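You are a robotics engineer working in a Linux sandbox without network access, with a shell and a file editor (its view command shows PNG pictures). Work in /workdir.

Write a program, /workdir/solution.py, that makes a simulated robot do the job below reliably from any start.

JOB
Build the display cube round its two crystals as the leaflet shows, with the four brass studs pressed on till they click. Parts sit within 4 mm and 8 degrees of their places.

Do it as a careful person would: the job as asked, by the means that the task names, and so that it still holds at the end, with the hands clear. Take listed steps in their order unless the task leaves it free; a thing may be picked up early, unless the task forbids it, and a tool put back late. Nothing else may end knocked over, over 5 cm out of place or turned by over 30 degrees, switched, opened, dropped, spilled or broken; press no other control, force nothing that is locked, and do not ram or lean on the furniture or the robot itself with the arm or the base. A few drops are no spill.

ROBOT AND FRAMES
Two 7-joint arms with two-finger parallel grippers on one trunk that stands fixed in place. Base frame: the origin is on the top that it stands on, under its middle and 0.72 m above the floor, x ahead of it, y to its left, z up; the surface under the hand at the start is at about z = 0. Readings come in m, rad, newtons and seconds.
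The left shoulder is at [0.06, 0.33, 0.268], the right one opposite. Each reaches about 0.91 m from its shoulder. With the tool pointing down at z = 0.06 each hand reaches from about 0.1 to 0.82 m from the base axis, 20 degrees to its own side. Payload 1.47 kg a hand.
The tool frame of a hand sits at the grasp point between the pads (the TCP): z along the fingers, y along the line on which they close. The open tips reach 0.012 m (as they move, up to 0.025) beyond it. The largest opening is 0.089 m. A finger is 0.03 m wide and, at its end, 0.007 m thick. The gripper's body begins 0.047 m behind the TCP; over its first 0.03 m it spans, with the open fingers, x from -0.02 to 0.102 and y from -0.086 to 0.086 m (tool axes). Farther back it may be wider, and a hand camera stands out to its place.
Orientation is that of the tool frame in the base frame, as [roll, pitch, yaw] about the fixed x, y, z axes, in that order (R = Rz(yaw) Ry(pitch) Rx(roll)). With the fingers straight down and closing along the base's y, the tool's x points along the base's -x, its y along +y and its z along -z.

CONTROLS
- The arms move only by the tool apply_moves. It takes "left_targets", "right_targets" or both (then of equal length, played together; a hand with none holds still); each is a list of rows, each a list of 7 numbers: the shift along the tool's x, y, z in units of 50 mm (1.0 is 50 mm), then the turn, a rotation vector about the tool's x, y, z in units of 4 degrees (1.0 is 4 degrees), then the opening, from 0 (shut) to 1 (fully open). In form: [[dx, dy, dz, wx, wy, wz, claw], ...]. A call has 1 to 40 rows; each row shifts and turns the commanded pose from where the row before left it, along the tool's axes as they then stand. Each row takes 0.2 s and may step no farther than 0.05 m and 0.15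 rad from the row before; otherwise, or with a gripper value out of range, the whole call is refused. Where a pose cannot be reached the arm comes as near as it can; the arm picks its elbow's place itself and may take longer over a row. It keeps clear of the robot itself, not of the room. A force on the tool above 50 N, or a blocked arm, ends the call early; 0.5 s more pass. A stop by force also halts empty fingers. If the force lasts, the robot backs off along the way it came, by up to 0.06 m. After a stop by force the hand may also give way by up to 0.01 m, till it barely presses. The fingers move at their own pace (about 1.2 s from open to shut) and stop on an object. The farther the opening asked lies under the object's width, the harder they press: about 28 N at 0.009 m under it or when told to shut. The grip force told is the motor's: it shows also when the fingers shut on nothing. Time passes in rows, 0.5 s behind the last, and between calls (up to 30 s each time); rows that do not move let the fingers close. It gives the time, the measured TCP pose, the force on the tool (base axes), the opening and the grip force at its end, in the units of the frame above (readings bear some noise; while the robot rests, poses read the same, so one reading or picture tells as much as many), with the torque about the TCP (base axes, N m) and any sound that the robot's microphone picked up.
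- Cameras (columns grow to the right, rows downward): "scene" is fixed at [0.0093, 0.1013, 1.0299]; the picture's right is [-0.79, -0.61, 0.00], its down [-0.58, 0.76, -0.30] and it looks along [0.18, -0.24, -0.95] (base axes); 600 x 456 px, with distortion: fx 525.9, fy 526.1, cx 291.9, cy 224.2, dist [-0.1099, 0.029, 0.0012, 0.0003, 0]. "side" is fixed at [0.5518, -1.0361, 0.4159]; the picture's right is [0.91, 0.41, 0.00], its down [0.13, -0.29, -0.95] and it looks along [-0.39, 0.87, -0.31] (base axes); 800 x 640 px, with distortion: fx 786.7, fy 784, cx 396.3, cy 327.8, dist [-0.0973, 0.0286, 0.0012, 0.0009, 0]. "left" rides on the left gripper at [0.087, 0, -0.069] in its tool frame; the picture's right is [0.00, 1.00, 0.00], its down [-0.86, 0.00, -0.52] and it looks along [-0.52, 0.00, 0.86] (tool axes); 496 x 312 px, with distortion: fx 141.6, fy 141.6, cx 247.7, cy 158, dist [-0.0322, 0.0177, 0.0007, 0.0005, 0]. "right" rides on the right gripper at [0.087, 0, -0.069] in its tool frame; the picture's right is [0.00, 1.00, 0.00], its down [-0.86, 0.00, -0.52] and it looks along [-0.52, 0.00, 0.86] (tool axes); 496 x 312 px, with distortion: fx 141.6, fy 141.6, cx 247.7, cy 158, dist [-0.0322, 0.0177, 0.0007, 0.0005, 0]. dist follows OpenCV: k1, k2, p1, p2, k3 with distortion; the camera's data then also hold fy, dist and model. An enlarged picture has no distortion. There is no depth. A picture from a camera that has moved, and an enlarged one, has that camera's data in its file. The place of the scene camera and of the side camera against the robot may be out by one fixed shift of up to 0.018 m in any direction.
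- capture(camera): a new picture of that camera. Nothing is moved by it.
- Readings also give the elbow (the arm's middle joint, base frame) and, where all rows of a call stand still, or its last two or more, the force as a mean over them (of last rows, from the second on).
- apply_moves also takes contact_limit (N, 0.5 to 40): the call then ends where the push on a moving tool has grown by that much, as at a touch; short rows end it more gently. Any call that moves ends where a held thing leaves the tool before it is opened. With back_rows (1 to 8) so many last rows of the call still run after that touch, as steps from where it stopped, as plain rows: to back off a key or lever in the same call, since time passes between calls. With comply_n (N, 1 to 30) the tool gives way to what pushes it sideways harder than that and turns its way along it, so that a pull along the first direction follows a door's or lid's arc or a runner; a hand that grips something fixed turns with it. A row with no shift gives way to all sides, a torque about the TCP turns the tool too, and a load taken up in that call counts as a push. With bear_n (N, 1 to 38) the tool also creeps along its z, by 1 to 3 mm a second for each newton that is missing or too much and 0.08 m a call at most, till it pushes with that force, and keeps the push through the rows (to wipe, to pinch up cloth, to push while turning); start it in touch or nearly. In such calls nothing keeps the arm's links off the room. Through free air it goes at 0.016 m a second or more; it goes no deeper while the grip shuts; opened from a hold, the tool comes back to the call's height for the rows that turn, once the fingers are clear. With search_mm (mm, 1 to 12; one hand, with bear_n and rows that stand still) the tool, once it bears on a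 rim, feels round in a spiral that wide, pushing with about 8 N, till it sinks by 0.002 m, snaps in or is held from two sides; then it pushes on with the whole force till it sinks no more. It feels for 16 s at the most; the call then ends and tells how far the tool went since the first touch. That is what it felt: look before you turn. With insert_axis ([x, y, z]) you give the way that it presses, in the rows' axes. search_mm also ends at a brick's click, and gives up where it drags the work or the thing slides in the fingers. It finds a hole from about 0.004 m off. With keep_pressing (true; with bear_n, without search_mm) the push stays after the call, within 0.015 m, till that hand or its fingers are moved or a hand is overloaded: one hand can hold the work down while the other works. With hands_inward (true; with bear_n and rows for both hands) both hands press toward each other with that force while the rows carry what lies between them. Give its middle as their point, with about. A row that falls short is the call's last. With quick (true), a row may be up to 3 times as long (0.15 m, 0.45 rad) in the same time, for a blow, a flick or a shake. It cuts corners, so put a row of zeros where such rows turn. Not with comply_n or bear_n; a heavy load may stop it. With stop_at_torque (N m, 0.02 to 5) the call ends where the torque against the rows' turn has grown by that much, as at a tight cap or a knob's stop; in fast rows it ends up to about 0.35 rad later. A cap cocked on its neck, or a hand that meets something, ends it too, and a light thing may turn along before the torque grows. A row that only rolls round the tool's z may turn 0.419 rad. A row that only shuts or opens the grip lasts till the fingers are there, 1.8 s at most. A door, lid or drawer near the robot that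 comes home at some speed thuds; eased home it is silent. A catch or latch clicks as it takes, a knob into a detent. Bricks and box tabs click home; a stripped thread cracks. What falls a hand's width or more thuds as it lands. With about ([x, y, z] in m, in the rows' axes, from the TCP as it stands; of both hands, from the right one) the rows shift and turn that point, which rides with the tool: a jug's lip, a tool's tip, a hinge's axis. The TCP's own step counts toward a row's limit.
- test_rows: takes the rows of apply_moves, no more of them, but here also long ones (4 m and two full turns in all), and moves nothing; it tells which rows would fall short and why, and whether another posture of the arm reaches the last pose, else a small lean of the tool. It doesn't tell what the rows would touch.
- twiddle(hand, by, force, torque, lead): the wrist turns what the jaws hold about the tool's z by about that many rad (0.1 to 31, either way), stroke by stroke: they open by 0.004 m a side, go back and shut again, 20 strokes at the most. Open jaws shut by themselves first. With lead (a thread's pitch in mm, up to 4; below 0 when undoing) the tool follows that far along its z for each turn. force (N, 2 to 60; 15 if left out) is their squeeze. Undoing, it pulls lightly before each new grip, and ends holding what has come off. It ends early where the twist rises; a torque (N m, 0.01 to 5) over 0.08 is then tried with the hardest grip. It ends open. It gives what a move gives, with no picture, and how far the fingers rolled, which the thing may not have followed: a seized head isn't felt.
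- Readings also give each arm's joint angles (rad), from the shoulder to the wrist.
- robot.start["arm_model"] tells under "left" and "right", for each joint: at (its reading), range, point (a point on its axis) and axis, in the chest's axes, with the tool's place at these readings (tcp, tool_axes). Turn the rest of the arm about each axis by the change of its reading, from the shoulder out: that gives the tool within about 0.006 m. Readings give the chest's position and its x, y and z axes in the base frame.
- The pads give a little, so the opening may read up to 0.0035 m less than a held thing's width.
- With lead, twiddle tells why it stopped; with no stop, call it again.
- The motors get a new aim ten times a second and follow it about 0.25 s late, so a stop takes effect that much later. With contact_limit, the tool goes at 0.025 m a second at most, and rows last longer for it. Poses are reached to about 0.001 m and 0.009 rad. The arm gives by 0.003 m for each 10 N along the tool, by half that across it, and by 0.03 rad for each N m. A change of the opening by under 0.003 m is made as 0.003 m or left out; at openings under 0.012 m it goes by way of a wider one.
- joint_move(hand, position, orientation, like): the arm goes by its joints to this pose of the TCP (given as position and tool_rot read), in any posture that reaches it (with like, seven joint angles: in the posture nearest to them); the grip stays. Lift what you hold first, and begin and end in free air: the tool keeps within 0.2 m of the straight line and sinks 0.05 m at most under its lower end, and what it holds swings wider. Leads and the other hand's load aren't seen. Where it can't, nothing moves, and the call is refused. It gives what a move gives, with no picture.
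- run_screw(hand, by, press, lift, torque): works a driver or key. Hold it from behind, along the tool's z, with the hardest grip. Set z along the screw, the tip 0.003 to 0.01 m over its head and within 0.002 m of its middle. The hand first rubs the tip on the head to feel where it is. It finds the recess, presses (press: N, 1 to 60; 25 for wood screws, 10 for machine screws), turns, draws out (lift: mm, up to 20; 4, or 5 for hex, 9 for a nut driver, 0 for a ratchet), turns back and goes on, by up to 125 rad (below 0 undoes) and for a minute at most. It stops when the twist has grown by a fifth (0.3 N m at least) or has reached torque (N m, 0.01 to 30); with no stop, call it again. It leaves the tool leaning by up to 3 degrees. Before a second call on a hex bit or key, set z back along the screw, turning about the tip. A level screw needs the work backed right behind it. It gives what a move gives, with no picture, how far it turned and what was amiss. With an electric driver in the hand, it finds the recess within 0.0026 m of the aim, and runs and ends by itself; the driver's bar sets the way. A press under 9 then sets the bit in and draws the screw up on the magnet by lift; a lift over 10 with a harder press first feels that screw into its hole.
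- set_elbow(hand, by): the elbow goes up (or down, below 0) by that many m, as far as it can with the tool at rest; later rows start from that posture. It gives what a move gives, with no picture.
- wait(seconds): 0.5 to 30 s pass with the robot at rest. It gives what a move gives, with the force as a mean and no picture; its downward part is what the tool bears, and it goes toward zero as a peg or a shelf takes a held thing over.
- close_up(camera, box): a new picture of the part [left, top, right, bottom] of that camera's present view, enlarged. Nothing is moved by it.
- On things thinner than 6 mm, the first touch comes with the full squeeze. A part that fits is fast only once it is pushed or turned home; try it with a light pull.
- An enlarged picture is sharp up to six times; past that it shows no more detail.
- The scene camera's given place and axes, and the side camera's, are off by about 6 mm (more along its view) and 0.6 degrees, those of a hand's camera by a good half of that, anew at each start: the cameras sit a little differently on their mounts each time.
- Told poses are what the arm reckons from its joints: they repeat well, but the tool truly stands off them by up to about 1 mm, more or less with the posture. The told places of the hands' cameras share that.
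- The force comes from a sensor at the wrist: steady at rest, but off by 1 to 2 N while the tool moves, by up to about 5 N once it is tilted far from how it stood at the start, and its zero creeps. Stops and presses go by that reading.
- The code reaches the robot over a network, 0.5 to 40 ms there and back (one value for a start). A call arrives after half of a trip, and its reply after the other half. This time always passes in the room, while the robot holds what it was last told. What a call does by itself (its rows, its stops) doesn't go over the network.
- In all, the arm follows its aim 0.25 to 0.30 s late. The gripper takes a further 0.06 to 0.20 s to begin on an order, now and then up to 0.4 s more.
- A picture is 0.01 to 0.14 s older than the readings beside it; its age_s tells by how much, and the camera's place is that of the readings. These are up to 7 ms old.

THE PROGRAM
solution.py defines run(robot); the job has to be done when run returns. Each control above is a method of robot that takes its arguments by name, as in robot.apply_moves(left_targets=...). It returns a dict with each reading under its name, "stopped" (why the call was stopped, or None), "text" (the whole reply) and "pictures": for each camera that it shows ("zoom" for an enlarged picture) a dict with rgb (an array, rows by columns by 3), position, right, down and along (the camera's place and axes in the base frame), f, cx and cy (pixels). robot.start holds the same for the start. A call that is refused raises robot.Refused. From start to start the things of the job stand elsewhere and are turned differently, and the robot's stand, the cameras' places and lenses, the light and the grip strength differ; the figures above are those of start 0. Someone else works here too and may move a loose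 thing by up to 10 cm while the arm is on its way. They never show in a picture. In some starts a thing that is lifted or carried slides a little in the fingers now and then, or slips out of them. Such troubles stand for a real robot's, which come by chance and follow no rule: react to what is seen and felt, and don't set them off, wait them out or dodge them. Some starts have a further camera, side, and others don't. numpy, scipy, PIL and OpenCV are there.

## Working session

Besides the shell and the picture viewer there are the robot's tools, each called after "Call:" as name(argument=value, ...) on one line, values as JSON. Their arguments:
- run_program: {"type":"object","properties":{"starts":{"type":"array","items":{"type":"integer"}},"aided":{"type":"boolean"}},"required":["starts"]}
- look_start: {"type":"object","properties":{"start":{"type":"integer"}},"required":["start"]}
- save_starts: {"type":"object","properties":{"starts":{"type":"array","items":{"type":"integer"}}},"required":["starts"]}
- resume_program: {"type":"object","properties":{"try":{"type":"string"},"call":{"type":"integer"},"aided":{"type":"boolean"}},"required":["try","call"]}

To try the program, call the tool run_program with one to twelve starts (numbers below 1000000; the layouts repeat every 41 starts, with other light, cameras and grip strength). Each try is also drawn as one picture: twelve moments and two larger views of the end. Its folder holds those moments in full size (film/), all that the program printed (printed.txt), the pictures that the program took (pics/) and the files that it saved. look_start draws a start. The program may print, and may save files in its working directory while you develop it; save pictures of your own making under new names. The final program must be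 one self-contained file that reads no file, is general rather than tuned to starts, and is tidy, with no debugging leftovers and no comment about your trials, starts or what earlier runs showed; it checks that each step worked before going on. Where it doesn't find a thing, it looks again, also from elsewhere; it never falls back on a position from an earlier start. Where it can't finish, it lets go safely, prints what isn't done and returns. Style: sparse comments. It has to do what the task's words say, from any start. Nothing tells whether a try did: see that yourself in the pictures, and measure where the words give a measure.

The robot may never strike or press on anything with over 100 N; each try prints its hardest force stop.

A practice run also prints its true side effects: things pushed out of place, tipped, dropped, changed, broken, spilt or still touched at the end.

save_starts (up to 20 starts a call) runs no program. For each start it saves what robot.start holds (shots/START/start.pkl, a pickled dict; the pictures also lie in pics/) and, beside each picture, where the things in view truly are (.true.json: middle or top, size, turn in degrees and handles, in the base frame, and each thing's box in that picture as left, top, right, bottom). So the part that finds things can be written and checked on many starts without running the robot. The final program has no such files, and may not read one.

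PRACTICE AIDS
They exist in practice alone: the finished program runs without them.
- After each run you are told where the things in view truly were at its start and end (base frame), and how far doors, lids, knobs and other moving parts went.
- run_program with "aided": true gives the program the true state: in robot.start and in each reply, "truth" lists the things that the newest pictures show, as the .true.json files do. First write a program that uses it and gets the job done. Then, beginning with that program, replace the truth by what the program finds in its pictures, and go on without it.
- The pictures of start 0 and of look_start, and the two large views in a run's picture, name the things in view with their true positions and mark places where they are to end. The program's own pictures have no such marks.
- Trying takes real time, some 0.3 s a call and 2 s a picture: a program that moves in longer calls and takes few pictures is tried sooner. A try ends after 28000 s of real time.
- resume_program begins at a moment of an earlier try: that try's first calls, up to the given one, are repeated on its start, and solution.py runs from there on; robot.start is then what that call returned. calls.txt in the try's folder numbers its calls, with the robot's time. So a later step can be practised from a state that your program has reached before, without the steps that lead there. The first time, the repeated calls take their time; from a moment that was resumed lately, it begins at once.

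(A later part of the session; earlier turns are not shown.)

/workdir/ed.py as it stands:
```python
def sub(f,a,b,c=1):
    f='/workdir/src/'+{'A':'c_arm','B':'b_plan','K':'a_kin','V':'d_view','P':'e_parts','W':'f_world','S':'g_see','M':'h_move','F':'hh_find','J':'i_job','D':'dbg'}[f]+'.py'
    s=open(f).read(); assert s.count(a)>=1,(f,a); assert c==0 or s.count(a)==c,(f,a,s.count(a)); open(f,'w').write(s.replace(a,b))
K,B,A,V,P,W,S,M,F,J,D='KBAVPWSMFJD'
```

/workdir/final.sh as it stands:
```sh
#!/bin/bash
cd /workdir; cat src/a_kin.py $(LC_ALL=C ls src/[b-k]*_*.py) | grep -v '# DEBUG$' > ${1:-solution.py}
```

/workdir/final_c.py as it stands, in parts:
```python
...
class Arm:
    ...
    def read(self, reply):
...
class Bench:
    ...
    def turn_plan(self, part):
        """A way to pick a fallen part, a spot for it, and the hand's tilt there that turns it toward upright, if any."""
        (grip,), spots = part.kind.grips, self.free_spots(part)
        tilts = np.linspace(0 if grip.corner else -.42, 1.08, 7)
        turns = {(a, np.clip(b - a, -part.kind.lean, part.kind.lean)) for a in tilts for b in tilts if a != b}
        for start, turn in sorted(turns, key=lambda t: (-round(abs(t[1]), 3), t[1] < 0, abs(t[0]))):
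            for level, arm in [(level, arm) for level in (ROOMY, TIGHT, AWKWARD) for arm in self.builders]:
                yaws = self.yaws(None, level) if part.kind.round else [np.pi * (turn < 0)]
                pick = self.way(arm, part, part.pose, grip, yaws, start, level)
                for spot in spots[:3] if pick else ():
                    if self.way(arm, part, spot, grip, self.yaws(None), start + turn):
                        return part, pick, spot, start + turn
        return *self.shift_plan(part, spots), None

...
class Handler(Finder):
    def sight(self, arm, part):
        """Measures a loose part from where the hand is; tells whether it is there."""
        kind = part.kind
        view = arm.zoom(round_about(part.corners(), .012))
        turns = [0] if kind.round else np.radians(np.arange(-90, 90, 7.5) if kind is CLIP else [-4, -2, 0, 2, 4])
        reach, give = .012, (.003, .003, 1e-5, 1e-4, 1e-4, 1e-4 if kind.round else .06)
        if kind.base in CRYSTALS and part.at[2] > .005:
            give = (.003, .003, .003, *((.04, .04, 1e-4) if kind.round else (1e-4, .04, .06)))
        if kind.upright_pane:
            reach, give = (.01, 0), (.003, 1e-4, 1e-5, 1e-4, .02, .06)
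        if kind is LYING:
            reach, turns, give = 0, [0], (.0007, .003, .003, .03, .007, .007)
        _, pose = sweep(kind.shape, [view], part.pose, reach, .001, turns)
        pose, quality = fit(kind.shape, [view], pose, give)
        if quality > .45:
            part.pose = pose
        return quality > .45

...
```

```bash
cd /workdir && sed -n 2060,2493p final_c.py
```

```text
        if alike > .3 and not load.part.kind.upright_pane:
            load.pose = inv(arm.T) @ moved(arm.T @ load.pose, (load.slide - slide) * UP)
            load.slide = slide
        if load.part.kind is TOP:
            self.check_turn(arm, view)
        return alike > .45 and abs(slide) < .0012

    @staticmethod
    def check_turn(arm, view):
        """Notes how far the top pane has turned about its round knob."""
        pose = arm.T @ arm.load.pose
        _, seen = sweep(TOP.shape, [view], pose, 0, .001, np.radians(np.linspace(-20, 20, 81)))
        seen, quality = fit(TOP.shape, [view], seen, (.0005, .0005, .001, .01, .01, .02))
        turn = yaw_of(inv(pose) @ seen)
        if quality > .6 and abs(turn) > .012:
            arm.load.pose = arm.load.pose @ flat(0, 0, turn)

    @staticmethod
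    def check_swing(arm):
        """Measures a pane that hangs by its tabs and may have swung about them; tells whether it was seen."""
        shape, pose, hinge = LYING.shape, arm.T @ arm.load.pose, frame(arm.load.way.grip.hold * UP)
        view = arm.zoom(round_about(put(pose, shape.corners), .04))
        starts = [pose @ hinge @ frame(R=rot([0, swing, 0])) @ inv(hinge) for swing in np.linspace(-.6, .6, 61)]
        _, seen = max((sweep(shape, [view], start, .002, .001, axes=(1, 2)) for start in starts), key=lambda f: f[0])
        seen, quality = fit(shape, [view], seen, (.002, .001, .002, .02, .02, .02))
        if quality > .5:
            arm.load.pose = inv(arm.T) @ seen
        return quality > .5

    def check_foot(self, arm):
        """Measures the foot of a pane that hangs from the fingers."""
        kind, pose = arm.load.part.kind, arm.T @ arm.load.pose
        if kind is LYING:
            return self.check_swing(arm)
        shape, ends = foot_shape(kind), put(pose, np.outer([-.5, .5], [0, kind.body[0][1], 0]))
        view = arm.zoom(ends[[np.argmin(norm(ends - put(arm.T, arm.eye[:3, 3])))]])
        _, seen = sweep(shape, [view], pose, (.001, .009), .0005)
        seen, quality = fit(shape, [view], seen, (.0005, .002, 1e-5, 1e-5, 1e-5, 1e-5), (.001, .0007))
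        if quality > .5:
            arm.load.pose = inv(arm.T) @ seen

    def bring(self, arm, target, any_turn=False, tilt=None):
        """Carries the load to above its place; gives the way in and out there."""
        load = arm.load
        grip, part = load.way.grip, load.part
        self.make_room(arm)
        yaws, tilt = self.yaws(None if any_turn else grip.yaw), load.way.tilt if tilt is None else tilt
        way = self.way(arm, part, target, grip, yaws, tilt) or self.way(arm, part, target, grip, yaws, tilt, TIGHT)
        if not way:
            raise Stuck(f"the {part.kind.name} can't be brought to its place")
        self.travel(arm, way.posture)
        load.turn = flat(0, 0, way.yaw - (ACROSS if part.kind.round else load.way.yaw))
        return way

    def let_go(self, arm, way):
        load = arm.load
        arm.press(arm.T, 1)
        self.confirm_hold(arm)
        load.part.kind, load.part.pose = load.part.kind.base, arm.T @ load.pose
        arm.grip(way.opening)
        arm.load = None
        arm.glide(moved(arm.aim, way.away), step=.012)

    def set_down(self, arm, spot):
        part, pane = arm.load.part, arm.load.part.kind.upright_pane
        way = self.bring(arm, spot, any_turn=not pane)
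        for across in .0015 * vec(0, 0, -1, 1, -2, 2, 0) if pane else [0]:
            self.check_load(arm)
            goal = spot @ flat(across, 0) @ arm.load.turn @ inv(arm.load.pose)
            arm.glide(moved(goal, (.026 if pane else .008) * UP), contact_limit=6)
            arm.glide(moved(goal, -.005 * UP), step=.001, contact_limit=3)
            if arm.T[2, 3] < goal[2, 3] + .0045:
                break
        self.let_go(arm, way)
        part.pose = flat(*part.at[:2], yaw_of(part.pose), spot[2, 3])

    def stand_up(self, part):
        """Turns a fallen part toward upright, about the line on which the fingers close, and sets it down."""
        arm, spot, tilt = self.pick([part], lambda _: self.turn_plan(part))
        way = self.bring(arm, spot, True, tilt)
        self.confirm_hold(arm)
        goal = spot @ way.tool
        goal = moved(goal, -put(goal @ arm.load.pose, part.kind.shape.corners)[:, 2].min() * UP)
        arm.glide(moved(goal, .012 * UP), contact_limit=6)
        arm.glide(moved(goal, -.005 * UP), step=.001, contact_limit=3)
        self.let_go(arm, way)
        part.pose = flat(*part.at[:2])
        raise Lost(part)

    def shove(self, part):
        """Slides a part that no hand can take toward the open; failing that, allows the failed grips again."""
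        stroke = self.drag_plan(part) if part.kind is LYING else part.kind.base in SMALL and self.shove_plan(part)
        if not stroke:
            if not any(arm.shunned or arm.barred for arm in self.arms):
                raise Trouble(f"no hand can take the {part.kind.name}")
            for arm in self.arms:
                arm.shunned, arm.barred = [], []
            return
        arm, posture, start, stop, end = stroke
        self.send(arm, posture, DRAG_GAP * (part.kind is LYING))
        if part.kind is LYING:
            arm.glide(start, contact_limit=3)
            arm.wipe(stop @ inv(start) @ arm.aim, 6)
            part.pose = end
        elif arm.glide(start, contact_limit=5) and arm.glide(stop, step=.004, contact_limit=6):
            part.pose = end
            arm.glide(moved(stop, .004 * unit((start - stop)[:3, 3])))
        arm.barred.append(start)
        arm.glide(moved(arm.aim, .06 * UP), step=.012)
        raise Lost(part)

    def put_aside(self, arm):
        """Sets the load down again: a pane in its slot, anything else on an open spot or where it came from."""
        load = arm.load
        for spot in self.free_spots(load.part) + [load.home]:
            try:
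                return self.set_down(arm, spot)
            except (Stuck, NoWay):
                continue
        raise Trouble(f"there is nowhere to put the {load.part.kind.name}")

    @staticmethod
    def lay_down(arm):
        """Lowers the load where it is till it touches, and lets go."""
        arm.glide(moved(arm.T, -arm.T[2, 3] * UP), step=.01, contact_limit=3)
        arm.load.part.pose, arm.load = arm.T @ arm.load.pose, None
        arm.grip(arm.gap + .012)

    def withdraw(self, arm):
        self.rise(arm)
        self.make_room(arm.other)


# ---------------------------------------------------------------- the job

class Place:
    """Where one part belongs: on the part of another place, or midway between several."""

    def __init__(self, kind, bases, offset):
        self.kind, self.bases, self.offset = kind, bases, offset
        self.part, self.clicked, self.steps = None, False, 0

    def holds(self, part):
        off = inv(self.pose()) @ part.pose
        square = lean_of(off) < .04 and (self.kind.round or abs(wrap(yaw_of(off), np.pi)) < .12)
        return part.kind is self.kind and norm(off[:2, 3]) < .004 and abs(off[2, 3]) < .004 and square

    def pose(self):
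        poses = [base.part.pose @ self.offset for base in self.bases]
        at = np.array([T[:3, 3] for T in poses])
        if len(poses) == 1:
            return flat(*at[0, :2], yaw_of(poses[0]), at[0, 2])
        along = at[2:].mean(0) - at[:2].mean(0)
        return flat(*at.mean(0)[:2], np.arctan2(along[1], along[0]), at[:, 2].mean())


class Job(Handler):
    def __init__(self, robot):
        super().__init__(robot)
        self.ground = ground = Place(PLINTH, [], None)
        self.unseated, self.shaken = None, False
        sides = [Place(SIDE, [ground], flat(x, 0, 0, FLOOR)) for x in (-SIDE_X, SIDE_X)]
        clips = [Place(CLIP, [side], flat(0, y, 0, PANE_HEIGHT)) for side in sides for y in (-TAB_Y, TAB_Y)]
        self.places = [Place(TALL, [ground], flat(-RING_X, RING_Y, 0, FLOOR)),
                       Place(SQUAT, [ground], flat(RING_X, RING_Y, 0, FLOOR)),
                       Place(MIRROR, [ground], flat(0, BACK_Y, np.pi / 2, FLOOR)), *sides, *clips,
                       Place(TOP, clips, flat(0, 0, 0, CLIP_BODY)),
                       *[Place(STUD, [clip], flat(0, 0, 0, CLIP_BODY + GLASS)) for clip in clips]]

    def measure(self, part, view, reach):
        """Measures the plinth, or a part that is already on it; tells whether it was seen."""
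        kind, screens, windows = part.kind, self.screens(part), (.0015, .001, .0007)
        give = {PLINTH: vec(.001, .001, 1e-5, 1e-5, 1e-5, .005), SIDE: vec(.0005, .001, 1e-5, 1e-5, .015, .005),
                CLIP: vec(.002, .002, 1e-5, 1e-5, 1e-5, .02), TOP: vec(.002, .002, .001, .005, .005, .01)
                }.get(kind, vec(.001, .001, .001, .01, .01, 1e-5 if kind.round else .01))
        if kind.upright_pane and abs(put(inv(part.pose), view.T[:3, 3])[0]) < .03:
            give[1], reach = 1e-5, (reach, 0)
        pose, quality = fit(kind.shape, [view], part.pose, give, windows, screens)
        _, start = sweep(kind.shape, [view], part.pose, reach, .001, screens=screens)
        other, merit = fit(kind.shape, [view], start, give, windows, screens)
        if merit > quality + .12:
            pose, quality = other, merit
        if quality > .4:
            self.shift(part, pose)
        return quality > .4

    def measure_bases(self, arm, place):
        view = arm.zoom(round_about(np.vstack([base.part.corners() for base in place.bases]), .005))
        for base in place.bases:
            self.measure(base.part, view, .003)

    def height_left(self, arm, place):
        self.confirm_hold(arm)
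        return (arm.T @ arm.load.pose)[2, 3] - place.pose()[2, 3]

    def feel_foot(self, arm, place):
        """Touches both ends of the channel with a pane's foot, which tells how the pane hangs in the fingers."""
        load, depth, aside, touches = arm.load, place.kind.depth, .012, []
        arm.glide(moved(arm.aim, max(depth + .045 - self.height_left(arm, place), 0) * UP))
        height = depth + .045
        for along in (-aside, aside):
            arm.glide(load.tool_at(place, height, (0, along)), contact_limit=6)
            arm.glide(load.tool_at(place, depth - .008, (0, along)), step=.0015, contact_limit=3)
            touches.append(self.height_left(arm, place))
            height = touches[0] + .013
            arm.glide(load.tool_at(place, touches[-1] + .013, (0, along)))
        turn = (touches[0] - touches[1]) / (place.kind.body[0][1] - 2 * aside + .004)
        grip = frame(load.way.grip.hold * UP)
        swing = frame(R=rot([turn * (abs(turn) > .012) * np.sign(load.turn[0, 0]), 0, 0]))
        load.pose = load.pose @ grip @ swing @ inv(grip) @ frame((depth - np.mean(touches)) * UP)
        load.view, load.taken = arm.view(load.box), arm.T @ load.pose

    def lower_pane(self, arm, place):
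        """Lowers a pane into its channel, moving away from an end that it comes down on."""
        load, depth, along = arm.load, place.kind.depth, 0.0
        for n, across in enumerate(.001 * vec(0, 0, -1, 1, 0, -1, 1, 0, -1, 1)):
            if not self.check_load(arm) or n in (4, 7):
                self.feel_foot(arm, place)
                along = 0.0
            arm.glide(load.tool_at(place, depth + .018, (across, along)), contact_limit=6)
            self.check_foot(arm)
            self.measure_bases(arm, place)
            arm.settle(load.tool_at(place, depth + .016, (across, along)))
            mouth = place.pose()[:3, 3] + depth * UP
            unburdened, hanging = arm.force, arm.twist_about(mouth)
            arm.glide(load.tool_at(place, -.003, (across, along)), step=.001, contact_limit=3)
            arm.bear_down(load.tool_at(place, 0, (across, along)), 4, unburdened)
            if self.height_left(arm, place) < depth - .009:
                return True
            twist = (arm.twist_about(mouth) - hanging) @ place.pose()[:3, 0]
            along -= .0012 * np.sign(twist) * (abs(twist) > .04)
            arm.glide(moved(arm.aim, .03 * UP), step=.005)
        return False

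    def lower_part(self, arm, place):
        """Lowers a part into its ring or onto its tab or pins, trying round about if it doesn't go down."""
        load, kind = arm.load, place.kind
        play, rest = .0035 if kind is STUD else .002, np.inf

        def short():
            if self.height_left(arm, place) > play:
                self.check_load(arm)
            return self.height_left(arm, place)

        for aside in .0013 * vec([0, 0], [0, 0], [0, 1], [0, -1], [1, 0], [-1, 0], [0, 2], [0, -2], [2, 0], [-2, 0]):
            self.check_load(arm)
            arm.glide(load.tool_at(place, kind.depth + .018, aside), contact_limit=6)
            self.check_load(arm)
            self.measure_bases(arm, place)
            arm.settle(load.tool_at(place, kind.depth + .016, aside))
            unburdened, goal = arm.force, load.tool_at(place, -.003, aside)
            arm.glide(goal, step=.001, contact_limit=3)
            if short() < kind.depth - .002 or kind in SMALL:
                for force in (4, 7):
                    goal = arm.bear_down(goal, force, unburdened)
                if short() > play + .001 and kind in SMALL:
                    arm.feel_in(10)
                before, rest = rest, short()
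                if rest < play + .002 * (abs(rest - before) < .0007):  # the same depth twice may be its seat, too
                    return True
            arm.glide(moved(arm.aim, .015 * UP), step=.005)
        return False

    def fit_in(self, arm, place):
        part, plinth = arm.load.part, self.the(PLINTH)
        kind = part.kind
        way = self.bring(arm, place.pose())
        if not self.measure(plinth, arm.zoom(plinth.corners()), .006):
            arm.shunned.append(way.posture)
            raise Lost(plinth)
        arm.heard = ""
        if not (self.lower_pane if kind.upright_pane else self.lower_part)(arm, place):
            arm.glide(arm.load.tool_at(place, kind.lift), step=.012)
            raise Stuck(f"the {kind.name} doesn't go in")
        self.let_go(arm, way)
        part.pose = moved(part.pose, (place.pose()[2, 3] - part.at[2]) * UP)
        place.clicked = "snap" in arm.heard
        if not self.measure(part, arm.zoom(round_about(part.corners(), .01)), .003) and not kind.upright_pane:
            raise Lost(part)
        self.finish(arm, part, place)

    def finish(self, arm, part, place):
        if part.kind.upright_pane:
            self.inspect(arm, part, place)
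        if part.kind is STUD and not place.clicked:
            self.click_home(arm, part)
        part.placed, place.part = True, part

    def inspect(self, arm, pane, place):
        """Looks at a pane from the side, to see that it stands square in its channel and where along it."""
        plinth = self.the(PLINTH)
        sides = [down(yaw_of(pane.pose) + askew + side, tilt)
                 for askew, tilt, side in product((0, .4, -.4), (0, .3, -.3), (0, np.pi))]
        goals = [frame(pane.at + .06 * UP - R @ vec(-.025, 0, .135), R) for R in sides]
        found = self.space(arm, .012).postures(goals, arm.q)
        if not found:
            return
        self.send(arm, min(found, key=lambda f: f[2] + .05 * f[0])[1])
        self.measure(plinth, arm.zoom(plinth.corners()), .003)
        view, shape, screens = arm.zoom(round_about(pane.corners(), .015)), pane.kind.shape, self.screens()
        seat = place.pose() @ flat(0, 0, np.pi * (abs(wrap(yaw_of(pane.pose) - yaw_of(place.pose()))) > 1))
        pose, quality = fit(shape, [view], seat, (.0003, .002, 1e-5, 1e-5, .015, .005), screens=screens)
        turns, give = np.radians(range(-14, 15, 2)), (.0003, .002, .002, .03, .01, .005)
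        _, start = sweep(shape, [view], moved(seat, .011 * UP), .012, .002, turns, screens, (1, 2))
        other, merit = fit(shape, [view], start, give, (.003, .002, .001, .0007), screens)
        if merit > max(quality + .15, .45) and (lean_of(other) > .05 or other[2, 3] > seat[2, 3] + .005):
            pane.pose = other
            raise Stuck(f"the {pane.kind.name} isn't down in its channel")
        if quality > .4:
            pane.pose = pose

    def click_home(self, arm, stud):
        """Presses the stud on with the shut fingertips."""
        R, above, arm.heard = arm.aim[:3, :3], arm.aim, ""
        for _ in range(2):
            pose = frame(stud.at + STUD.height * UP - R @ fingertip(R), R)
            arm.grip(0)
            arm.glide(moved(pose, .012 * UP))
            arm.glide(moved(pose, -.004 * UP), step=.002, contact_limit=4)
            for force in (7, 13, 19, 25, 31, 36):
                arm.press(pose, force)
                if "snap" in arm.heard:
                    break
            arm.press(pose, 1)
            arm.glide(above)
            arm.grip(.04)
            self.measure(stud, arm.zoom(round_about(stud.corners(), .01)), .003)
            if "snap" in arm.heard:
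                return
        raise Stuck("the stud doesn't click")

    def fetch(self, place):
        """Takes up a part for this place, or does what has to come before that."""
        target = place.pose()
        loose = sorted((p for p in self.every(place.kind) if not p.placed), key=lambda p: norm(p.at - target[:3, 3]))
        fallen = [p for p in loose if p.kind is not place.kind]
        if place.holds(loose[0]) and loose[0] is not self.unseated:
            arm = None
            if place.kind in (*PANES, STUD):
                _, way, _ = self.plan(loose[:1], target)
                self.send(arm := way.arm, way.posture, way.opening)
            self.finish(arm, loose[0], place)
        elif fallen and place.kind in SMALL:
            self.stand_up(fallen[0])
        else:
            arm, spot = self.pick(fallen or loose, lambda parts: self.plan(parts, target))
            arm.load.fits = spot is None
            if spot is not None:
                self.set_down(arm, spot)

    def clear_site(self):
        """Moves a small part that the walls would put out of reach to an open spot; tells whether there was one."""
        for part in self.every(CLIP) + self.every(STUD):
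            self.parts.append(Part(CUBE, self.the(PLINTH).pose))
            spots = [] if part.kind.lean or self.in_reach(part, TIGHT) else self.free_spots(part)
            self.parts.pop()
            if spots and self.in_reach(part, AWKWARD):
                self.set_down(*self.pick([part], lambda _: self.shift_plan(part, spots)))
                return True
        return False

    def hints(self, part, place):
        """Where a part that has just been lost is likely to be."""
        near = part.kind is place.kind and norm((part.at - place.pose()[:3, 3])[:2]) < .03
        return [place.pose()] if near else [part.pose] if part.kind.base in SMALL else []

    def step(self, place):
        arm = next((a for a in self.arms if a.load), None)
        if self.lost and (arm is None or self.lost[0].kind is PLINTH):
            self.find_again(self.hints(self.lost[0], place))
        elif arm and (self.lost or not arm.load.fits):
            self.put_aside(arm)
        elif arm:
            self.fit_in(arm, place)
        elif all(part.placed for part in self.every(place.kind)):
            self.look_for(place.kind)
        else:
            try:
                if not (place.kind in (TALL, MIRROR) and self.clear_site()):
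                    self.fetch(place)
            except OutOfReach as trouble:
                self.shove(trouble.part)

    def doubt_crystals(self):
        """After a fall onto the plinth, the crystals count as lost till they are seen in their rings again."""
        self.shaken = False
        for place in self.places[:2]:
            if place.part:
                self.lost.append(place.part)
                place.part.placed, place.part = False, None

    def build(self):
        self.prepare()
        self.ground.part = plinth = self.the(PLINTH)
        while place := next((p for p in self.places if p.part is None), None):
            place.steps += 1
            if place.steps > 30:
                raise Trouble(f"the {place.kind.name} doesn't get to its place")
            try:
                self.step(place)
            except Lost as trouble:
                self.lost += [trouble.part] * (trouble.part not in self.lost)
                if isinstance(trouble, Dropped) and place.kind in (SQUAT, *PANES):
                    self.shaken |= norm(trouble.part.at - plinth.at) < .2
            except Stuck:
                self.unseated = min(self.every(place.kind), key=lambda p: norm(p.at - place.pose()[:3, 3]))
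                for arm in self.arms:
                    if arm.load:
                        arm.load.fits = False
            except (NoWay, self.robot.Refused):
                continue
            if place.part and self.shaken:
                self.doubt_crystals()

    def stand_back(self):
        """Sets down what a hand still holds and takes both hands away."""
        for arm in sorted(self.arms, key=lambda a: a.load is None):
            for action in (self.put_aside, self.lay_down, self.withdraw):
                try:
                    if arm.load or action == self.withdraw:
                        action(arm)
                except Exception as trouble:
                    print(trouble)


def run(robot):
    job = Job(robot)
    try:
        job.build()
    except Exception as trouble:
        print("stopped:", trouble)
    job.stand_back()
    left = [place.kind.name for place in job.places if place.part is None]
    print("not done: " + ", ".join(left) if left else "the cube is built")
```

```bash
cd /workdir && cp -r src src_bak7 && python3 - <<'E'
from ed import *
sub(J if 'give = (.003, .003, .003, *((.04' in open('src/i_job.py').read() else F,
"give = (.003, .003, .003, *((.04, .04, 1e-4) if kind.round else (1e-4, .04, .06)))",
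"give = (.003, .003, *((.003, .04, .04, 1e-4) if kind.round else (.001, 1e-4, .04, .06)))")
sub(W,'"""A way to pick a fallen part, a spot for it, and the hand\'s tilt there that turns it toward upright, if any."""',
'"""A way to pick a fallen part, a spot for it, and the hand\'s tilt there that rights it, if any does."""')
E
./final.sh solution.py; awk 'length>120{print FILENAME": "FNR": "length}' solution.py; python3 lint.py solution.py; grep -n "DEBUG\|log(\|truth\|open(" solution.py; python3 -c "import ast;ast.parse(open('solution.py').read())"; cp solution.py final_c.py
```

```text
unused sweep score 815
unused sweep count 815
unused def run
663:            level = np.log(cv2.GaussianBlur(self.rgb.astype(np.float32), (0, 0), .7) + 14)
1378:        tone = np.dstack([*view.chroma(), np.log(cv2.GaussianBlur(view.layer("bright"), (0, 0), .7) + 14)])
```

Call:
run_program(starts=[40,183,184,185,186,187,188,189,190,191,192,193])

```text
start 40: the program ran to its end; ended at 860 s after 583 calls; force stops 0; side effects: none; picture: runs/051_start40/film.png
truly, at the start (base frame, m): cube plinth middle [0.205, 0.205, 0.02], turned 83.0 degrees; tall crystal middle [0.337, 0.142, 0.035], turned -139.0 degrees; squat crystal middle [0.422, 0.282, 0.022], turned -40.0 degrees; mirror pane middle [0.354, 0.447, 0.066], turned -96.0 degrees; side pane middle [0.209, 0.502, 0.065], turned -96.0 degrees; side pane middle [0.201, 0.423, 0.065], turned -96.0 degrees; chrome clip middle [0.455, 0.178, 0.015], turned -70.0 degrees; chrome clip middle [0.338, 0.044, 0.015], turned 166.0 degrees; chrome clip middle [0.399, 0.163, 0.015], turned -119.0 degrees; chrome clip middle [0.269, -0.202, 0.015], turned 23.0 degrees; top pane middle [0.483, -0.149, 0.014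], turned 100.0 degrees; brass stud middle [0.067, 0.143, 0.008], turned -128.0 degrees; brass stud middle [0.351, 0.202, 0.008], turned -54.0 degrees; brass stud middle [0.267, 0.019, 0.008], turned -25.0 degrees; brass stud middle [0.443, 0.05, 0.008], turned 2.0 degrees; pane holder middle [0.255, 0.457, 0.014], turned -96.0 degrees
truly, at the end (base frame, m): cube plinth middle [0.205, 0.205, 0.02], turned 83.0 degrees; tall crystal middle [0.209, 0.173, 0.053], turned -116.0 degrees; squat crystal middle [0.217, 0.234, 0.04], turned 43.0 degrees; mirror pane middle [0.15, 0.212, 0.074], turned 83.0 degrees; side pane middle [0.215, 0.283, 0.073], turned -97.0 degrees; side pane middle [0.196, 0.128, 0.073], turned -97.0 degrees; chrome clip middle [0.182, 0.286, 0.133], turned 83.0 degrees; chrome clip middle [0.164, 0.132, 0.133], turned -97.0 degrees; chrome clip middle [0.228, 0.124, 0.133], turned -97.0 degrees; chrome clip middle [0.246, 0.279, 0.133], turned 84.0 degrees; top pane middle [0.205, 0.206, 0.148], turned 83.0 degrees; brass stud middle [0.164, 0.132, 0.147], turned -105.0 degrees; brass stud middle [0.182, 0.286, 0.147], turned -36.0 degrees; brass stud middle [0.228, 0.124, 0.147], turned -32.0 degrees; brass stud middle [0.246, 0.279, 0.147], turned 175.0 degrees; short branch middle [0.232, -0.652, 0.037], turned -90.0 degrees
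the cube is built

start 183: the program ran to its end; ended at 760 s after 549 calls; force stops 0; side effects: none; picture: runs/051_start183/film.png
truly, at the start (base frame, m): cube plinth middle [0.192, -0.04, 0.02], turned 116.0 degrees; tall crystal middle [0.378, -0.012, 0.035], turned 139.0 degrees; squat crystal middle [0.387, -0.095, 0.022], turned -110.0 degrees; mirror pane middle [0.357, 0.26, 0.066], turned -95.0 degrees; side pane middle [0.212, 0.314, 0.065], turned -95.0 degrees; side pane middle [0.204, 0.234, 0.065], turned -95.0 degrees; chrome clip middle [0.123, -0.221, 0.015], turned -62.0 degrees; chrome clip middle [0.262, -0.287, 0.015], turned 66.0 degrees; chrome clip middle [0.188, -0.212, 0.015], turned -85.0 degrees; chrome clip middle [0.466, -0.192, 0.015], turned -158.0 degrees; top pane middle [0.382, -0.253, 0.014], turned -85.0 degrees; brass stud middle [0.362, -0.44, 0.008], turned -179.0 degrees; brass stud middle [0.347, 0.135, 0.008], turned -148.0 degrees; brass stud middle [0.3, -0.383, 0.008], turned 25.0 degrees; brass stud middle [0.261, -0.201, 0.008], turned 175.0 degrees; pane holder middle [0.258, 0.269, 0.014], turned -95.0 degrees
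truly, at the end (base frame, m): cube plinth middle [0.192, -0.04, 0.02], turned 116.0 degrees; tall crystal middle [0.213, -0.064, 0.053], turned 135.0 degrees; squat crystal middle [0.186, -0.009, 0.04], turned -112.0 degrees; mirror pane middle [0.142, -0.065, 0.074], turned -64.0 degrees; side pane middle [0.158, 0.029, 0.073], turned -64.0 degrees; side pane middle [0.227, -0.11, 0.073], turned -64.0 degrees; chrome clip middle [0.187, 0.043, 0.133], turned -63.0 degrees; chrome clip middle [0.199, -0.124, 0.133], turned 116.0 degrees; chrome clip middle [0.256, -0.096, 0.133], turned -64.0 degrees; chrome clip middle [0.129, 0.015, 0.133], turned -64.0 degrees; top pane middle [0.192, -0.04, 0.148], turned -64.0 degrees; brass stud middle [0.187, 0.043, 0.147], turned -92.0 degrees; brass stud middle [0.256, -0.096, 0.147], turned 178.0 degrees; brass stud middle [0.129, 0.015, 0.147], turned -99.0 degrees; brass stud middle [0.199, -0.124, 0.147], turned 172.0 degrees; short branch middle [0.232, -0.768, 0.037], turned 90.0 degrees
the cube is built

start 184: the program ran to its end; ended at 894 s after 606 calls; force stops 0; side effects: none; picture: runs/051_start184/film.png
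truly, at the start (base frame, m): cube plinth middle [0.334, -0.09, 0.02], turned -93.0 degrees; tall crystal middle [0.223, -0.116, 0.035], turned 14.0 degrees; squat crystal middle [0.448, -0.16, 0.022], turned -132.0 degrees; mirror pane middle [0.317, 0.163, 0.066], turned -90.0 degrees; side pane middle [0.166, 0.203, 0.065], turned -90.0 degrees; side pane middle [0.167, 0.123, 0.065], turned -90.0 degrees; chrome clip middle [0.178, -0.261, 0.015], turned -37.0 degrees; chrome clip middle [0.219, -0.433, 0.015], turned -74.0 degrees; chrome clip middle [0.201, -0.325, 0.015], turned -46.0 degrees; chrome clip middle [0.504, -0.42, 0.015], turned -60.0 degrees; top pane middle [0.346, -0.316, 0.014], turned 17.0 degrees; brass stud middle [0.162, -0.41, 0.008], turned 16.0 degrees; brass stud middle [0.186, -0.37, 0.008], turned -78.0 degrees; brass stud middle [0.182, -0.084, 0.008], turned -90.0 degrees; brass stud middle [0.361, -0.505, 0.008], turned -67.0 degrees; display cube leaflet middle [0.596, -0.1, 0.133], turned -90.0 degrees
truly, at the end (base frame, m): cube plinth middle [0.334, -0.09, 0.02], turned -93.0 degrees; tall crystal middle [0.327, -0.058, 0.053], turned 102.0 degrees; squat crystal middle [0.324, -0.12, 0.04], turned -45.0 degrees; mirror pane middle [0.39, -0.092, 0.074], turned -93.0 degrees; side pane middle [0.33, -0.168, 0.073], turned 87.0 degrees; side pane middle [0.338, -0.012, 0.073], turned -93.0 degrees; chrome clip middle [0.37, -0.013, 0.133], turned -93.0 degrees; chrome clip middle [0.298, -0.166, 0.133], turned 87.0 degrees; chrome clip middle [0.362, -0.169, 0.133], turned -93.0 degrees; chrome clip middle [0.306, -0.01, 0.133], turned 88.0 degrees; top pane middle [0.335, -0.09, 0.148], turned 87.0 degrees; brass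 stud middle [0.298, -0.166, 0.147], turned -21.0 degrees; brass stud middle [0.362, -0.169, 0.147], turned -110.0 degrees; brass stud middle [0.306, -0.01, 0.147], turned -63.0 degrees; brass stud middle [0.37, -0.013, 0.147], turned 21.0 degrees
the cube is built

start 185: the program ran to its end; ended at 931 s after 657 calls; force stops 0; side effects: none; picture: runs/051_start185/film.png
truly, at the start (base frame, m): cube plinth middle [0.223, -0.131, 0.02], turned -19.0 degrees; tall crystal middle [0.449, -0.195, 0.035], turned 57.0 degrees; squat crystal middle [0.393, -0.105, 0.022], turned 22.0 degrees; mirror pane middle [0.403, 0.163, 0.066], turned -80.0 degrees; side pane middle [0.248, 0.175, 0.065], turned -80.0 degrees; side pane middle [0.262, 0.096, 0.065], turned -80.0 degrees; chrome clip middle [0.292, -0.283, 0.015], turned -32.0 degrees; chrome clip middle [0.394, -0.157, 0.015], turned 39.0 degrees; chrome clip middle [0.119, -0.505, 0.015], turned 159.0 degrees; chrome clip middle [0.272, -0.405, 0.015], turned 130.0 degrees; top pane middle [0.377, -0.34, 0.014], turned -90.0 degrees; brass stud middle [0.455, -0.063, 0.008], turned 169.0 degrees; brass stud middle [0.156, -0.259, 0.008], turned 58.0 degrees; brass stud middle [0.531, -0.386, 0.008], turned 47.0 degrees; brass stud middle [0.12, -0.394, 0.008], turned 103.0 degrees; display cube leaflet middle [0.596, -0.1, 0.133], turned -90.0 degrees
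truly, at the end (base frame, m): cube plinth middle [0.223, -0.131, 0.02], turned -19.0 degrees; tall crystal middle [0.192, -0.128, 0.053], turned 37.0 degrees; squat crystal middle [0.251, -0.149, 0.04], turned 63.0 degrees; mirror pane middle [0.241, -0.078, 0.074], turned 161.0 degrees; side pane middle [0.297, -0.157, 0.073], turned -19.0 degrees; side pane middle [0.15, -0.107, 0.073], turned -19.0 degrees; chrome clip middle [0.139, -0.138, 0.133], turned -19.0 degrees; chrome clip middle [0.16, -0.077, 0.133], turned -19.0 degrees; chrome clip middle [0.307, -0.127, 0.133], turned 161.0 degrees; chrome clip middle [0.287, -0.187, 0.133], turned -19.0 degrees; top pane middle [0.224, -0.134, 0.148], turned -19.0 degrees; brass stud middle [0.139, -0.138, 0.147], turned 60.0 degrees; brass stud middle [0.287, -0.187, 0.147], turned -10.0 degrees; brass stud middle [0.16, -0.077, 0.147], turned 118.0 degrees; brass stud middle [0.307, -0.127, 0.147], turned 55.0 degrees
the cube is built

start 186: the program ran to its end; ended at 776 s after 554 calls; force stops 0; side effects: none; picture: runs/051_start186/film.png
truly, at the start (base frame, m): cube plinth middle [0.243, 0.021, 0.02], turned 35.0 degrees; tall crystal middle [0.413, -0.048, 0.035], turned -99.0 degrees; squat crystal middle [0.439, 0.125, 0.022], turned -178.0 degrees; mirror pane middle [0.432, 0.292, 0.066], turned -85.0 degrees; side pane middle [0.279, 0.32, 0.065], turned -85.0 degrees; side pane middle [0.286, 0.24, 0.065], turned -85.0 degrees; chrome clip middle [0.44, 0.049, 0.015], turned 27.0 degrees; chrome clip middle [0.392, 0.068, 0.015], turned -30.0 degrees; chrome clip middle [0.239, -0.357, 0.015], turned 97.0 degrees; chrome clip middle [0.183, -0.336, 0.015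], turned 116.0 degrees; top pane middle [0.452, -0.329, 0.014], turned 168.0 degrees; brass stud middle [0.423, -0.229, 0.008], turned 107.0 degrees; brass stud middle [0.247, -0.216, 0.008], turned -30.0 degrees; brass stud middle [0.15, -0.131, 0.008], turned 7.0 degrees; brass stud middle [0.329, -0.147, 0.008], turned 81.0 degrees; display cube leaflet middle [0.596, 0.0, 0.133], turned -90.0 degrees
truly, at the end (base frame, m): cube plinth middle [0.243, 0.021, 0.02], turned 35.0 degrees; tall crystal middle [0.223, -0.003, 0.053], turned 25.0 degrees; squat crystal middle [0.272, 0.033, 0.04], turned 157.0 degrees; mirror pane middle [0.211, 0.067, 0.074], turned -145.0 degrees; side pane middle [0.307, 0.066, 0.073], turned 35.0 degrees; side pane middle [0.18, -0.024, 0.073], turned -145.0 degrees; chrome clip middle [0.198, -0.05, 0.133], turned 35.0 degrees; chrome clip middle [0.161, 0.002, 0.133], turned 35.0 degrees; chrome clip middle [0.325, 0.04, 0.133], turned 35.0 degrees; chrome clip middle [0.288, 0.091, 0.133], turned 35.0 degrees; top pane middle [0.243, 0.021, 0.148], turned -145.0 degrees; brass stud middle [0.325, 0.04, 0.147], turned 112.0 degrees; brass stud middle [0.198, -0.05, 0.147], turned -25.0 degrees; brass stud middle [0.288, 0.091, 0.147], turned 43.0 degrees; brass stud middle [0.161, 0.002, 0.147], turned 112.0 degrees; short branch middle [0.232, -0.768, 0.037], turned 90.0 degrees
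the cube is built

start 187: the program ran to its end; ended at 856 s after 616 calls; force stops 0; side effects: none; picture: runs/051_start187/film.png
truly, at the start (base frame, m): cube plinth middle [0.287, 0.127, 0.02], turned -93.0 degrees; tall crystal middle [0.127, 0.193, 0.035], turned 31.0 degrees; squat crystal middle [0.406, 0.161, 0.022], turned 20.0 degrees; mirror pane middle [0.407, 0.365, 0.066], turned -106.0 degrees; side pane middle [0.274, 0.445, 0.065], turned -106.0 degrees; side pane middle [0.252, 0.368, 0.065], turned -106.0 degrees; chrome clip middle [0.45, 0.019, 0.015], turned -87.0 degrees; chrome clip middle [-0.015, -0.204, 0.015], turned -19.0 degrees; chrome clip middle [0.144, 0.028, 0.015], turned -75.0 degrees; chrome clip middle [0.168, -0.053, 0.015], turned -128.0 degrees; top pane middle [0.381, -0.154, 0.014], turned 95.0 degrees; brass stud middle [0.185, 0.013, 0.008], turned 33.0 degrees; brass stud middle [0.169, -0.206, 0.008], turned 127.0 degrees; brass stud middle [0.273, -0.171, 0.008], turned 135.0 degrees; brass stud middle [0.185, 0.162, 0.008], turned -38.0 degrees; pane holder middle [0.311, 0.392, 0.014], turned -106.0 degrees
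truly, at the end (base frame, m): cube plinth middle [0.287, 0.127, 0.02], turned -93.0 degrees; tall crystal middle [0.281, 0.158, 0.053], turned 118.0 degrees; squat crystal middle [0.277, 0.097, 0.04], turned 106.0 degrees; mirror pane middle [0.343, 0.124, 0.074], turned -93.0 degrees; side pane middle [0.283, 0.049, 0.073], turned 87.0 degrees; side pane middle [0.291, 0.205, 0.073], turned -93.0 degrees; chrome clip middle [0.26, 0.207, 0.133], turned 87.0 degrees; chrome clip middle [0.251, 0.051, 0.133], turned 87.0 degrees; chrome clip middle [0.315, 0.048, 0.133], turned -93.0 degrees; chrome clip middle [0.323, 0.203, 0.133], turned -93.0 degrees; top pane middle [0.287, 0.126, 0.148], turned 87.0 degrees; brass stud middle [0.26, 0.207, 0.147], turned 90.0 degrees; brass stud middle [0.251, 0.051, 0.147], turned 154.0 degrees; brass stud middle [0.315, 0.048, 0.147], turned 163.0 degrees; brass stud middle [0.323, 0.203, 0.147], turned 48.0 degrees; short branch middle [0.232, -0.668, 0.037], turned 90.0 degrees
the cube is built

start 188: the program ran to its end; ended at 1135 s after 761 calls; force stops 0; side effects: none; picture: runs/051_start188/film.png
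truly, at the start (base frame, m): cube plinth middle [0.219, 0.204, 0.02], turned 87.0 degrees; tall crystal middle [0.35, 0.244, 0.035], turned -25.0 degrees; squat crystal middle [0.377, 0.318, 0.022], turned -59.0 degrees; mirror pane middle [0.352, 0.494, 0.066], turned -87.0 degrees; side pane middle [0.201, 0.527, 0.065], turned -87.0 degrees; side pane middle [0.205, 0.447, 0.065], turned -87.0 degrees; chrome clip middle [0.239, 0.028, 0.015], turned 63.0 degrees; chrome clip middle [0.374, -0.207, 0.015], turned -36.0 degrees; chrome clip middle [0.292, -0.079, 0.015], turned -119.0 degrees; chrome clip middle [0.114, 0.119, 0.015], turned 110.0 degrees; top pane middle [0.378, 0.001, 0.014], turned -88.0 degrees; brass stud middle [0.447, 0.279, 0.008], turned -16.0 degrees; brass stud middle [0.146, 0.024, 0.008], turned 156.0 degrees; brass stud middle [0.208, -0.033, 0.008], turned 39.0 degrees; brass stud middle [0.524, -0.032, 0.008], turned -75.0 degrees; pane holder middle [0.252, 0.489, 0.014], turned -87.0 degrees
truly, at the end (base frame, m): cube plinth middle [0.219, 0.204, 0.02], turned 87.0 degrees; tall crystal middle [0.225, 0.173, 0.053], turned 33.0 degrees; squat crystal middle [0.228, 0.235, 0.04], turned -32.0 degrees; mirror pane middle [0.164, 0.207, 0.074], turned 87.0 degrees; side pane middle [0.223, 0.283, 0.073], turned -93.0 degrees; side pane middle [0.215, 0.126, 0.073], turned -93.0 degrees; chrome clip middle [0.183, 0.128, 0.133], turned 87.0 degrees; chrome clip middle [0.191, 0.285, 0.133], turned -93.0 degrees; chrome clip middle [0.247, 0.125, 0.133], turned -93.0 degrees; chrome clip middle [0.255, 0.281, 0.133], turned -93.0 degrees; top pane middle [0.218, 0.205, 0.148], turned -92.0 degrees; brass stud middle [0.191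, 0.285, 0.147], turned 69.0 degrees; brass stud middle [0.183, 0.128, 0.147], turned 153.0 degrees; brass stud middle [0.247, 0.125, 0.147], turned 37.0 degrees; brass stud middle [0.255, 0.281, 0.147], turned -79.0 degrees; short branch middle [0.232, -0.652, 0.037], turned -90.0 degrees
the cube is built

start 189: the program ran to its end; ended at 1051 s after 718 calls; force stops 0; side effects: none; picture: runs/051_start189/film.png
truly, at the start (base frame, m): cube plinth middle [0.235, 0.073, 0.02], turned -176.0 degrees; tall crystal middle [0.348, -0.088, 0.035], turned -25.0 degrees; squat crystal middle [0.032, 0.206, 0.022], turned -15.0 degrees; mirror pane middle [0.397, 0.295, 0.066], turned -89.0 degrees; side pane middle [0.246, 0.333, 0.065], turned -89.0 degrees; side pane middle [0.248, 0.253, 0.065], turned -89.0 degrees; chrome clip middle [0.079, -0.013, 0.015], turned 32.0 degrees; chrome clip middle [0.217, -0.347, 0.015], turned 70.0 degrees; chrome clip middle [0.081, -0.131, 0.015], turned -129.0 degrees; chrome clip middle [0.17, -0.353, 0.015], turned -52.0 degrees; top pane middle [0.353, -0.266, 0.014], turned -104.0 degrees; brass stud middle [0.178, -0.129, 0.008], turned 58.0 degrees; brass stud middle [0.188, -0.052, 0.008], turned -28.0 degrees; brass stud middle [-0.022, -0.27, 0.008], turned -10.0 degrees; brass stud middle [0.228, -0.189, 0.008], turned 121.0 degrees; pane holder middle [0.297, 0.294, 0.014], turned -89.0 degrees
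truly, at the end (base frame, m): cube plinth middle [0.235, 0.073, 0.02], turned -176.0 degrees; tall crystal middle [0.266, 0.083, 0.053], turned 69.0 degrees; squat crystal middle [0.204, 0.079, 0.04], turned 108.0 degrees; mirror pane middle [0.239, 0.017, 0.074], turned -176.0 degrees; side pane middle [0.157, 0.068, 0.073], turned -176.0 degrees; side pane middle [0.313, 0.078, 0.073], turned -176.0 degrees; chrome clip middle [0.314, 0.046, 0.133], turned 3.0 degrees; chrome clip middle [0.155, 0.1, 0.133], turned 4.0 degrees; chrome clip middle [0.31, 0.11, 0.133], turned 4.0 degrees; chrome clip middle [0.159, 0.037, 0.133], turned 3.0 degrees; top pane middle [0.235, 0.074, 0.148], turned 3.0 degrees; brass stud middle [0.314, 0.046, 0.147], turned 90.0 degrees; brass stud middle [0.31, 0.11, 0.147], turned 3.0 degrees; brass stud middle [0.159, 0.037, 0.147], turned 144.0 degrees; brass stud middle [0.155, 0.1, 0.147], turned 95.0 degrees; short branch middle [0.182, -0.718, 0.037], turned 90.0 degrees
the cube is built

start 190: the program ran to its end; ended at 827 s after 580 calls; force stops 0; side effects: none; picture: runs/051_start190/film.png
truly, at the start (base frame, m): cube plinth middle [0.294, 0.3, 0.02], turned -111.0 degrees; tall crystal middle [0.461, 0.099, 0.035], turned 94.0 degrees; squat crystal middle [0.434, 0.243, 0.022], turned 67.0 degrees; mirror pane middle [0.32, 0.625, 0.066], turned -64.0 degrees; side pane middle [0.168, 0.594, 0.065], turned -64.0 degrees; side pane middle [0.203, 0.523, 0.065], turned -64.0 degrees; chrome clip middle [0.127, 0.194, 0.015], turned 175.0 degrees; chrome clip middle [0.264, 0.139, 0.015], turned 57.0 degrees; chrome clip middle [0.214, 0.148, 0.015], turned -65.0 degrees; chrome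 clip middle [0.267, 0.05, 0.015], turned 126.0 degrees; top pane middle [0.461, -0.06, 0.014], turned -44.0 degrees; brass stud middle [0.333, 0.158, 0.008], turned -94.0 degrees; brass stud middle [0.107, -0.016, 0.008], turned 66.0 degrees; brass stud middle [0.438, 0.17, 0.008], turned 164.0 degrees; brass stud middle [0.308, 0.032, 0.008], turned -113.0 degrees; display cube leaflet middle [0.596, 0.3, 0.133], turned -90.0 degrees
truly, at the end (base frame, m): cube plinth middle [0.294, 0.3, 0.02], turned -111.0 degrees; tall crystal middle [0.297, 0.331, 0.053], turned -18.0 degrees; squat crystal middle [0.276, 0.275, 0.04], turned 76.0 degrees; mirror pane middle [0.346, 0.28, 0.074], turned -110.0 degrees; side pane middle [0.267, 0.227, 0.073], turned -111.0 degrees; side pane middle [0.321, 0.373, 0.073], turned -111.0 degrees; chrome clip middle [0.297, 0.216, 0.133], turned 69.0 degrees; chrome clip middle [0.291, 0.385, 0.133], turned 69.0 degrees; chrome clip middle [0.237, 0.238, 0.133], turned 69.0 degrees; chrome clip middle [0.351, 0.362, 0.133], turned -111.0 degrees; top pane middle [0.294, 0.3, 0.148], turned -111.0 degrees; brass stud middle [0.237, 0.238, 0.147], turned 123.0 degrees; brass stud middle [0.297, 0.216, 0.147], turned 136.0 degrees; brass stud middle [0.291, 0.385, 0.147], turned -156.0 degrees; brass stud middle [0.351, 0.362, 0.147], turned -42.0 degrees; short branch middle [0.232, -0.552, 0.037], turned -90.0 degrees
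the cube is built

start 191: the program ran to its end; ended at 961 s after 668 calls; force stops 0; side effects: none; picture: runs/051_start191/film.png
truly, at the start (base frame, m): cube plinth middle [0.265, -0.174, 0.02], turned -87.0 degrees; tall crystal middle [0.401, -0.254, 0.035], turned -32.0 degrees; squat crystal middle [0.394, -0.08, 0.022], turned 95.0 degrees; mirror pane middle [0.31, 0.153, 0.066], turned -73.0 degrees; side pane middle [0.154, 0.148, 0.065], turned -73.0 degrees; side pane middle [0.177, 0.071, 0.065], turned -73.0 degrees; chrome clip middle [0.085, -0.095, 0.015], turned 161.0 degrees; chrome clip middle [0.179, -0.518, 0.015], turned -165.0 degrees; chrome clip middle [0.058, -0.454, 0.015], turned -171.0 degrees; chrome clip middle [0.148, -0.19, 0.015], turned -66.0 degrees; top pane middle [0.365, -0.39, 0.014], turned -91.0 degrees; brass stud middle [0.002, -0.458, 0.008], turned -5.0 degrees; brass stud middle [0.389, -0.128, 0.008], turned 103.0 degrees; brass stud middle [0.183, -0.377, 0.008], turned -108.0 degrees; brass stud middle [0.089, -0.179, 0.008], turned 126.0 degrees; display cube leaflet middle [0.541, -0.151, 0.133], turned -90.0 degrees
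truly, at the end (base frame, m): cube plinth middle [0.265, -0.174, 0.02], turned -87.0 degrees; tall crystal middle [0.255, -0.144, 0.053], turned 60.0 degrees; squat crystal middle [0.257, -0.205, 0.04], turned 127.0 degrees; mirror pane middle [0.321, -0.171, 0.074], turned -87.0 degrees; side pane middle [0.268, -0.252, 0.073], turned -88.0 degrees; side pane middle [0.261, -0.096, 0.073], turned -87.0 degrees; chrome clip middle [0.228, -0.098, 0.133], turned -88.0 degrees; chrome clip middle [0.3, -0.25, 0.133], turned -89.0 degrees; chrome clip middle [0.237, -0.253, 0.133], turned -88.0 degrees; chrome clip middle [0.292, -0.095, 0.133], turned -87.0 degrees; top pane middle [0.264, -0.175, 0.148], turned -87.0 degrees; brass stud middle [0.3, -0.25, 0.147], turned -123.0 degrees; brass stud middle [0.228, -0.098, 0.147], turned 134.0 degrees; brass stud middle [0.237, -0.253, 0.147], turned -75.0 degrees; brass stud middle [0.292, -0.095, 0.147], turned 68.0 degrees
the cube is built

start 192: the program ran to its end; ended at 903 s after 631 calls; force stops 0; side effects: none; picture: runs/051_start192/film.png
truly, at the start (base frame, m): cube plinth middle [0.184, 0.062, 0.02], turned -67.0 degrees; tall crystal middle [0.452, 0.155, 0.035], turned 146.0 degrees; squat crystal middle [0.328, 0.143, 0.022], turned 63.0 degrees; mirror pane middle [0.414, 0.351, 0.066], turned -110.0 degrees; side pane middle [0.287, 0.44, 0.065], turned -110.0 degrees; side pane middle [0.259, 0.365, 0.065], turned -110.0 degrees; chrome clip middle [0.367, 0.07, 0.015], turned 11.0 degrees; chrome clip middle [0.186, -0.099, 0.015], turned 73.0 degrees; chrome clip middle [0.265, -0.206, 0.015], turned -103.0 degrees; chrome clip middle [0.171, -0.203, 0.015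], turned 5.0 degrees; top pane middle [0.394, -0.235, 0.014], turned -78.0 degrees; brass stud middle [0.366, -0.042, 0.008], turned -32.0 degrees; brass stud middle [0.116, -0.182, 0.008], turned -87.0 degrees; brass stud middle [0.422, 0.102, 0.008], turned -44.0 degrees; brass stud middle [0.255, -0.145, 0.008], turned -139.0 degrees; pane holder middle [0.32, 0.385, 0.014], turned -110.0 degrees
truly, at the end (base frame, m): cube plinth middle [0.184, 0.062, 0.02], turned -67.0 degrees; tall crystal middle [0.164, 0.087, 0.053], turned 137.0 degrees; squat crystal middle [0.188, 0.029, 0.04], turned 85.0 degrees; mirror pane middle [0.235, 0.083, 0.074], turned 113.0 degrees; side pane middle [0.214, -0.01, 0.073], turned 113.0 degrees; side pane middle [0.154, 0.134, 0.073], turned -67.0 degrees; chrome clip middle [0.183, 0.146, 0.133], turned 113.0 degrees; chrome clip middle [0.124, 0.122, 0.133], turned 113.0 degrees; chrome clip middle [0.243, 0.003, 0.133], turned -67.0 degrees; chrome clip middle [0.185, -0.022, 0.133], turned -67.0 degrees; top pane middle [0.184, 0.063, 0.148], turned -67.0 degrees; brass stud middle [0.125, 0.122, 0.147], turned -41.0 degrees; brass stud middle [0.185, -0.022, 0.147], turned -104.0 degrees; brass stud middle [0.183, 0.146, 0.147], turned -52.0 degrees; brass stud middle [0.243, 0.003, 0.147], turned -143.0 degrees; short branch middle [0.232, -0.668, 0.037], turned 90.0 degrees
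the cube is built

start 193: the program ran to its end; ended at 855 s after 583 calls; force stops 0; side effects: none; picture: runs/051_start193/film.png
truly, at the start (base frame, m): cube plinth middle [0.33, -0.026, 0.02], turned -90.0 degrees; tall crystal middle [0.17, 0.001, 0.035], turned 102.0 degrees; squat crystal middle [0.443, 0.058, 0.022], turned -8.0 degrees; mirror pane middle [0.369, 0.253, 0.066], turned -114.0 degrees; side pane middle [0.248, 0.35, 0.065], turned -114.0 degrees; side pane middle [0.215, 0.276, 0.065], turned -114.0 degrees; chrome clip middle [0.201, 0.123, 0.015], turned -171.0 degrees; chrome clip middle [0.149, -0.203, 0.015], turned -66.0 degrees; chrome clip middle [0.24, -0.385, 0.015], turned 137.0 degrees; chrome clip middle [0.229, -0.173, 0.015], turned 119.0 degrees; top pane middle [0.42, -0.285, 0.014], turned 88.0 degrees; brass stud middle [0.199, -0.068, 0.008], turned -74.0 degrees; brass stud middle [0.084, -0.011, 0.008], turned 170.0 degrees; brass stud middle [0.286, -0.185, 0.008], turned -83.0 degrees; brass stud middle [0.445, -0.132, 0.008], turned -110.0 degrees; display cube leaflet middle [0.596, 0.0, 0.133], turned -90.0 degrees
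truly, at the end (base frame, m): cube plinth middle [0.33, -0.026, 0.02], turned -90.0 degrees; tall crystal middle [0.321, 0.006, 0.053], turned 41.0 degrees; squat crystal middle [0.321, -0.056, 0.04], turned -98.0 degrees; mirror pane middle [0.386, -0.026, 0.074], turned -90.0 degrees; side pane middle [0.329, -0.104, 0.073], turned 90.0 degrees; side pane middle [0.33, 0.052, 0.073], turned -90.0 degrees; chrome clip middle [0.298, 0.053, 0.133], turned 90.0 degrees; chrome clip middle [0.296, -0.103, 0.133], turned 89.0 degrees; chrome clip middle [0.361, -0.104, 0.133], turned 89.0 degrees; chrome clip middle [0.362, 0.052, 0.133], turned 89.0 degrees; top pane middle [0.329, -0.025, 0.148], turned 90.0 degrees; brass stud middle [0.298, 0.053, 0.147], turned -15.0 degrees; brass stud middle [0.296, -0.103, 0.147], turned 151.0 degrees; brass stud middle [0.361, -0.104, 0.147], turned -85.0 degrees; brass stud middle [0.362, 0.052, 0.147], turned -81.0 degrees; short branch middle [0.232, -0.768, 0.037], turned 90.0 degrees
the cube is built
```

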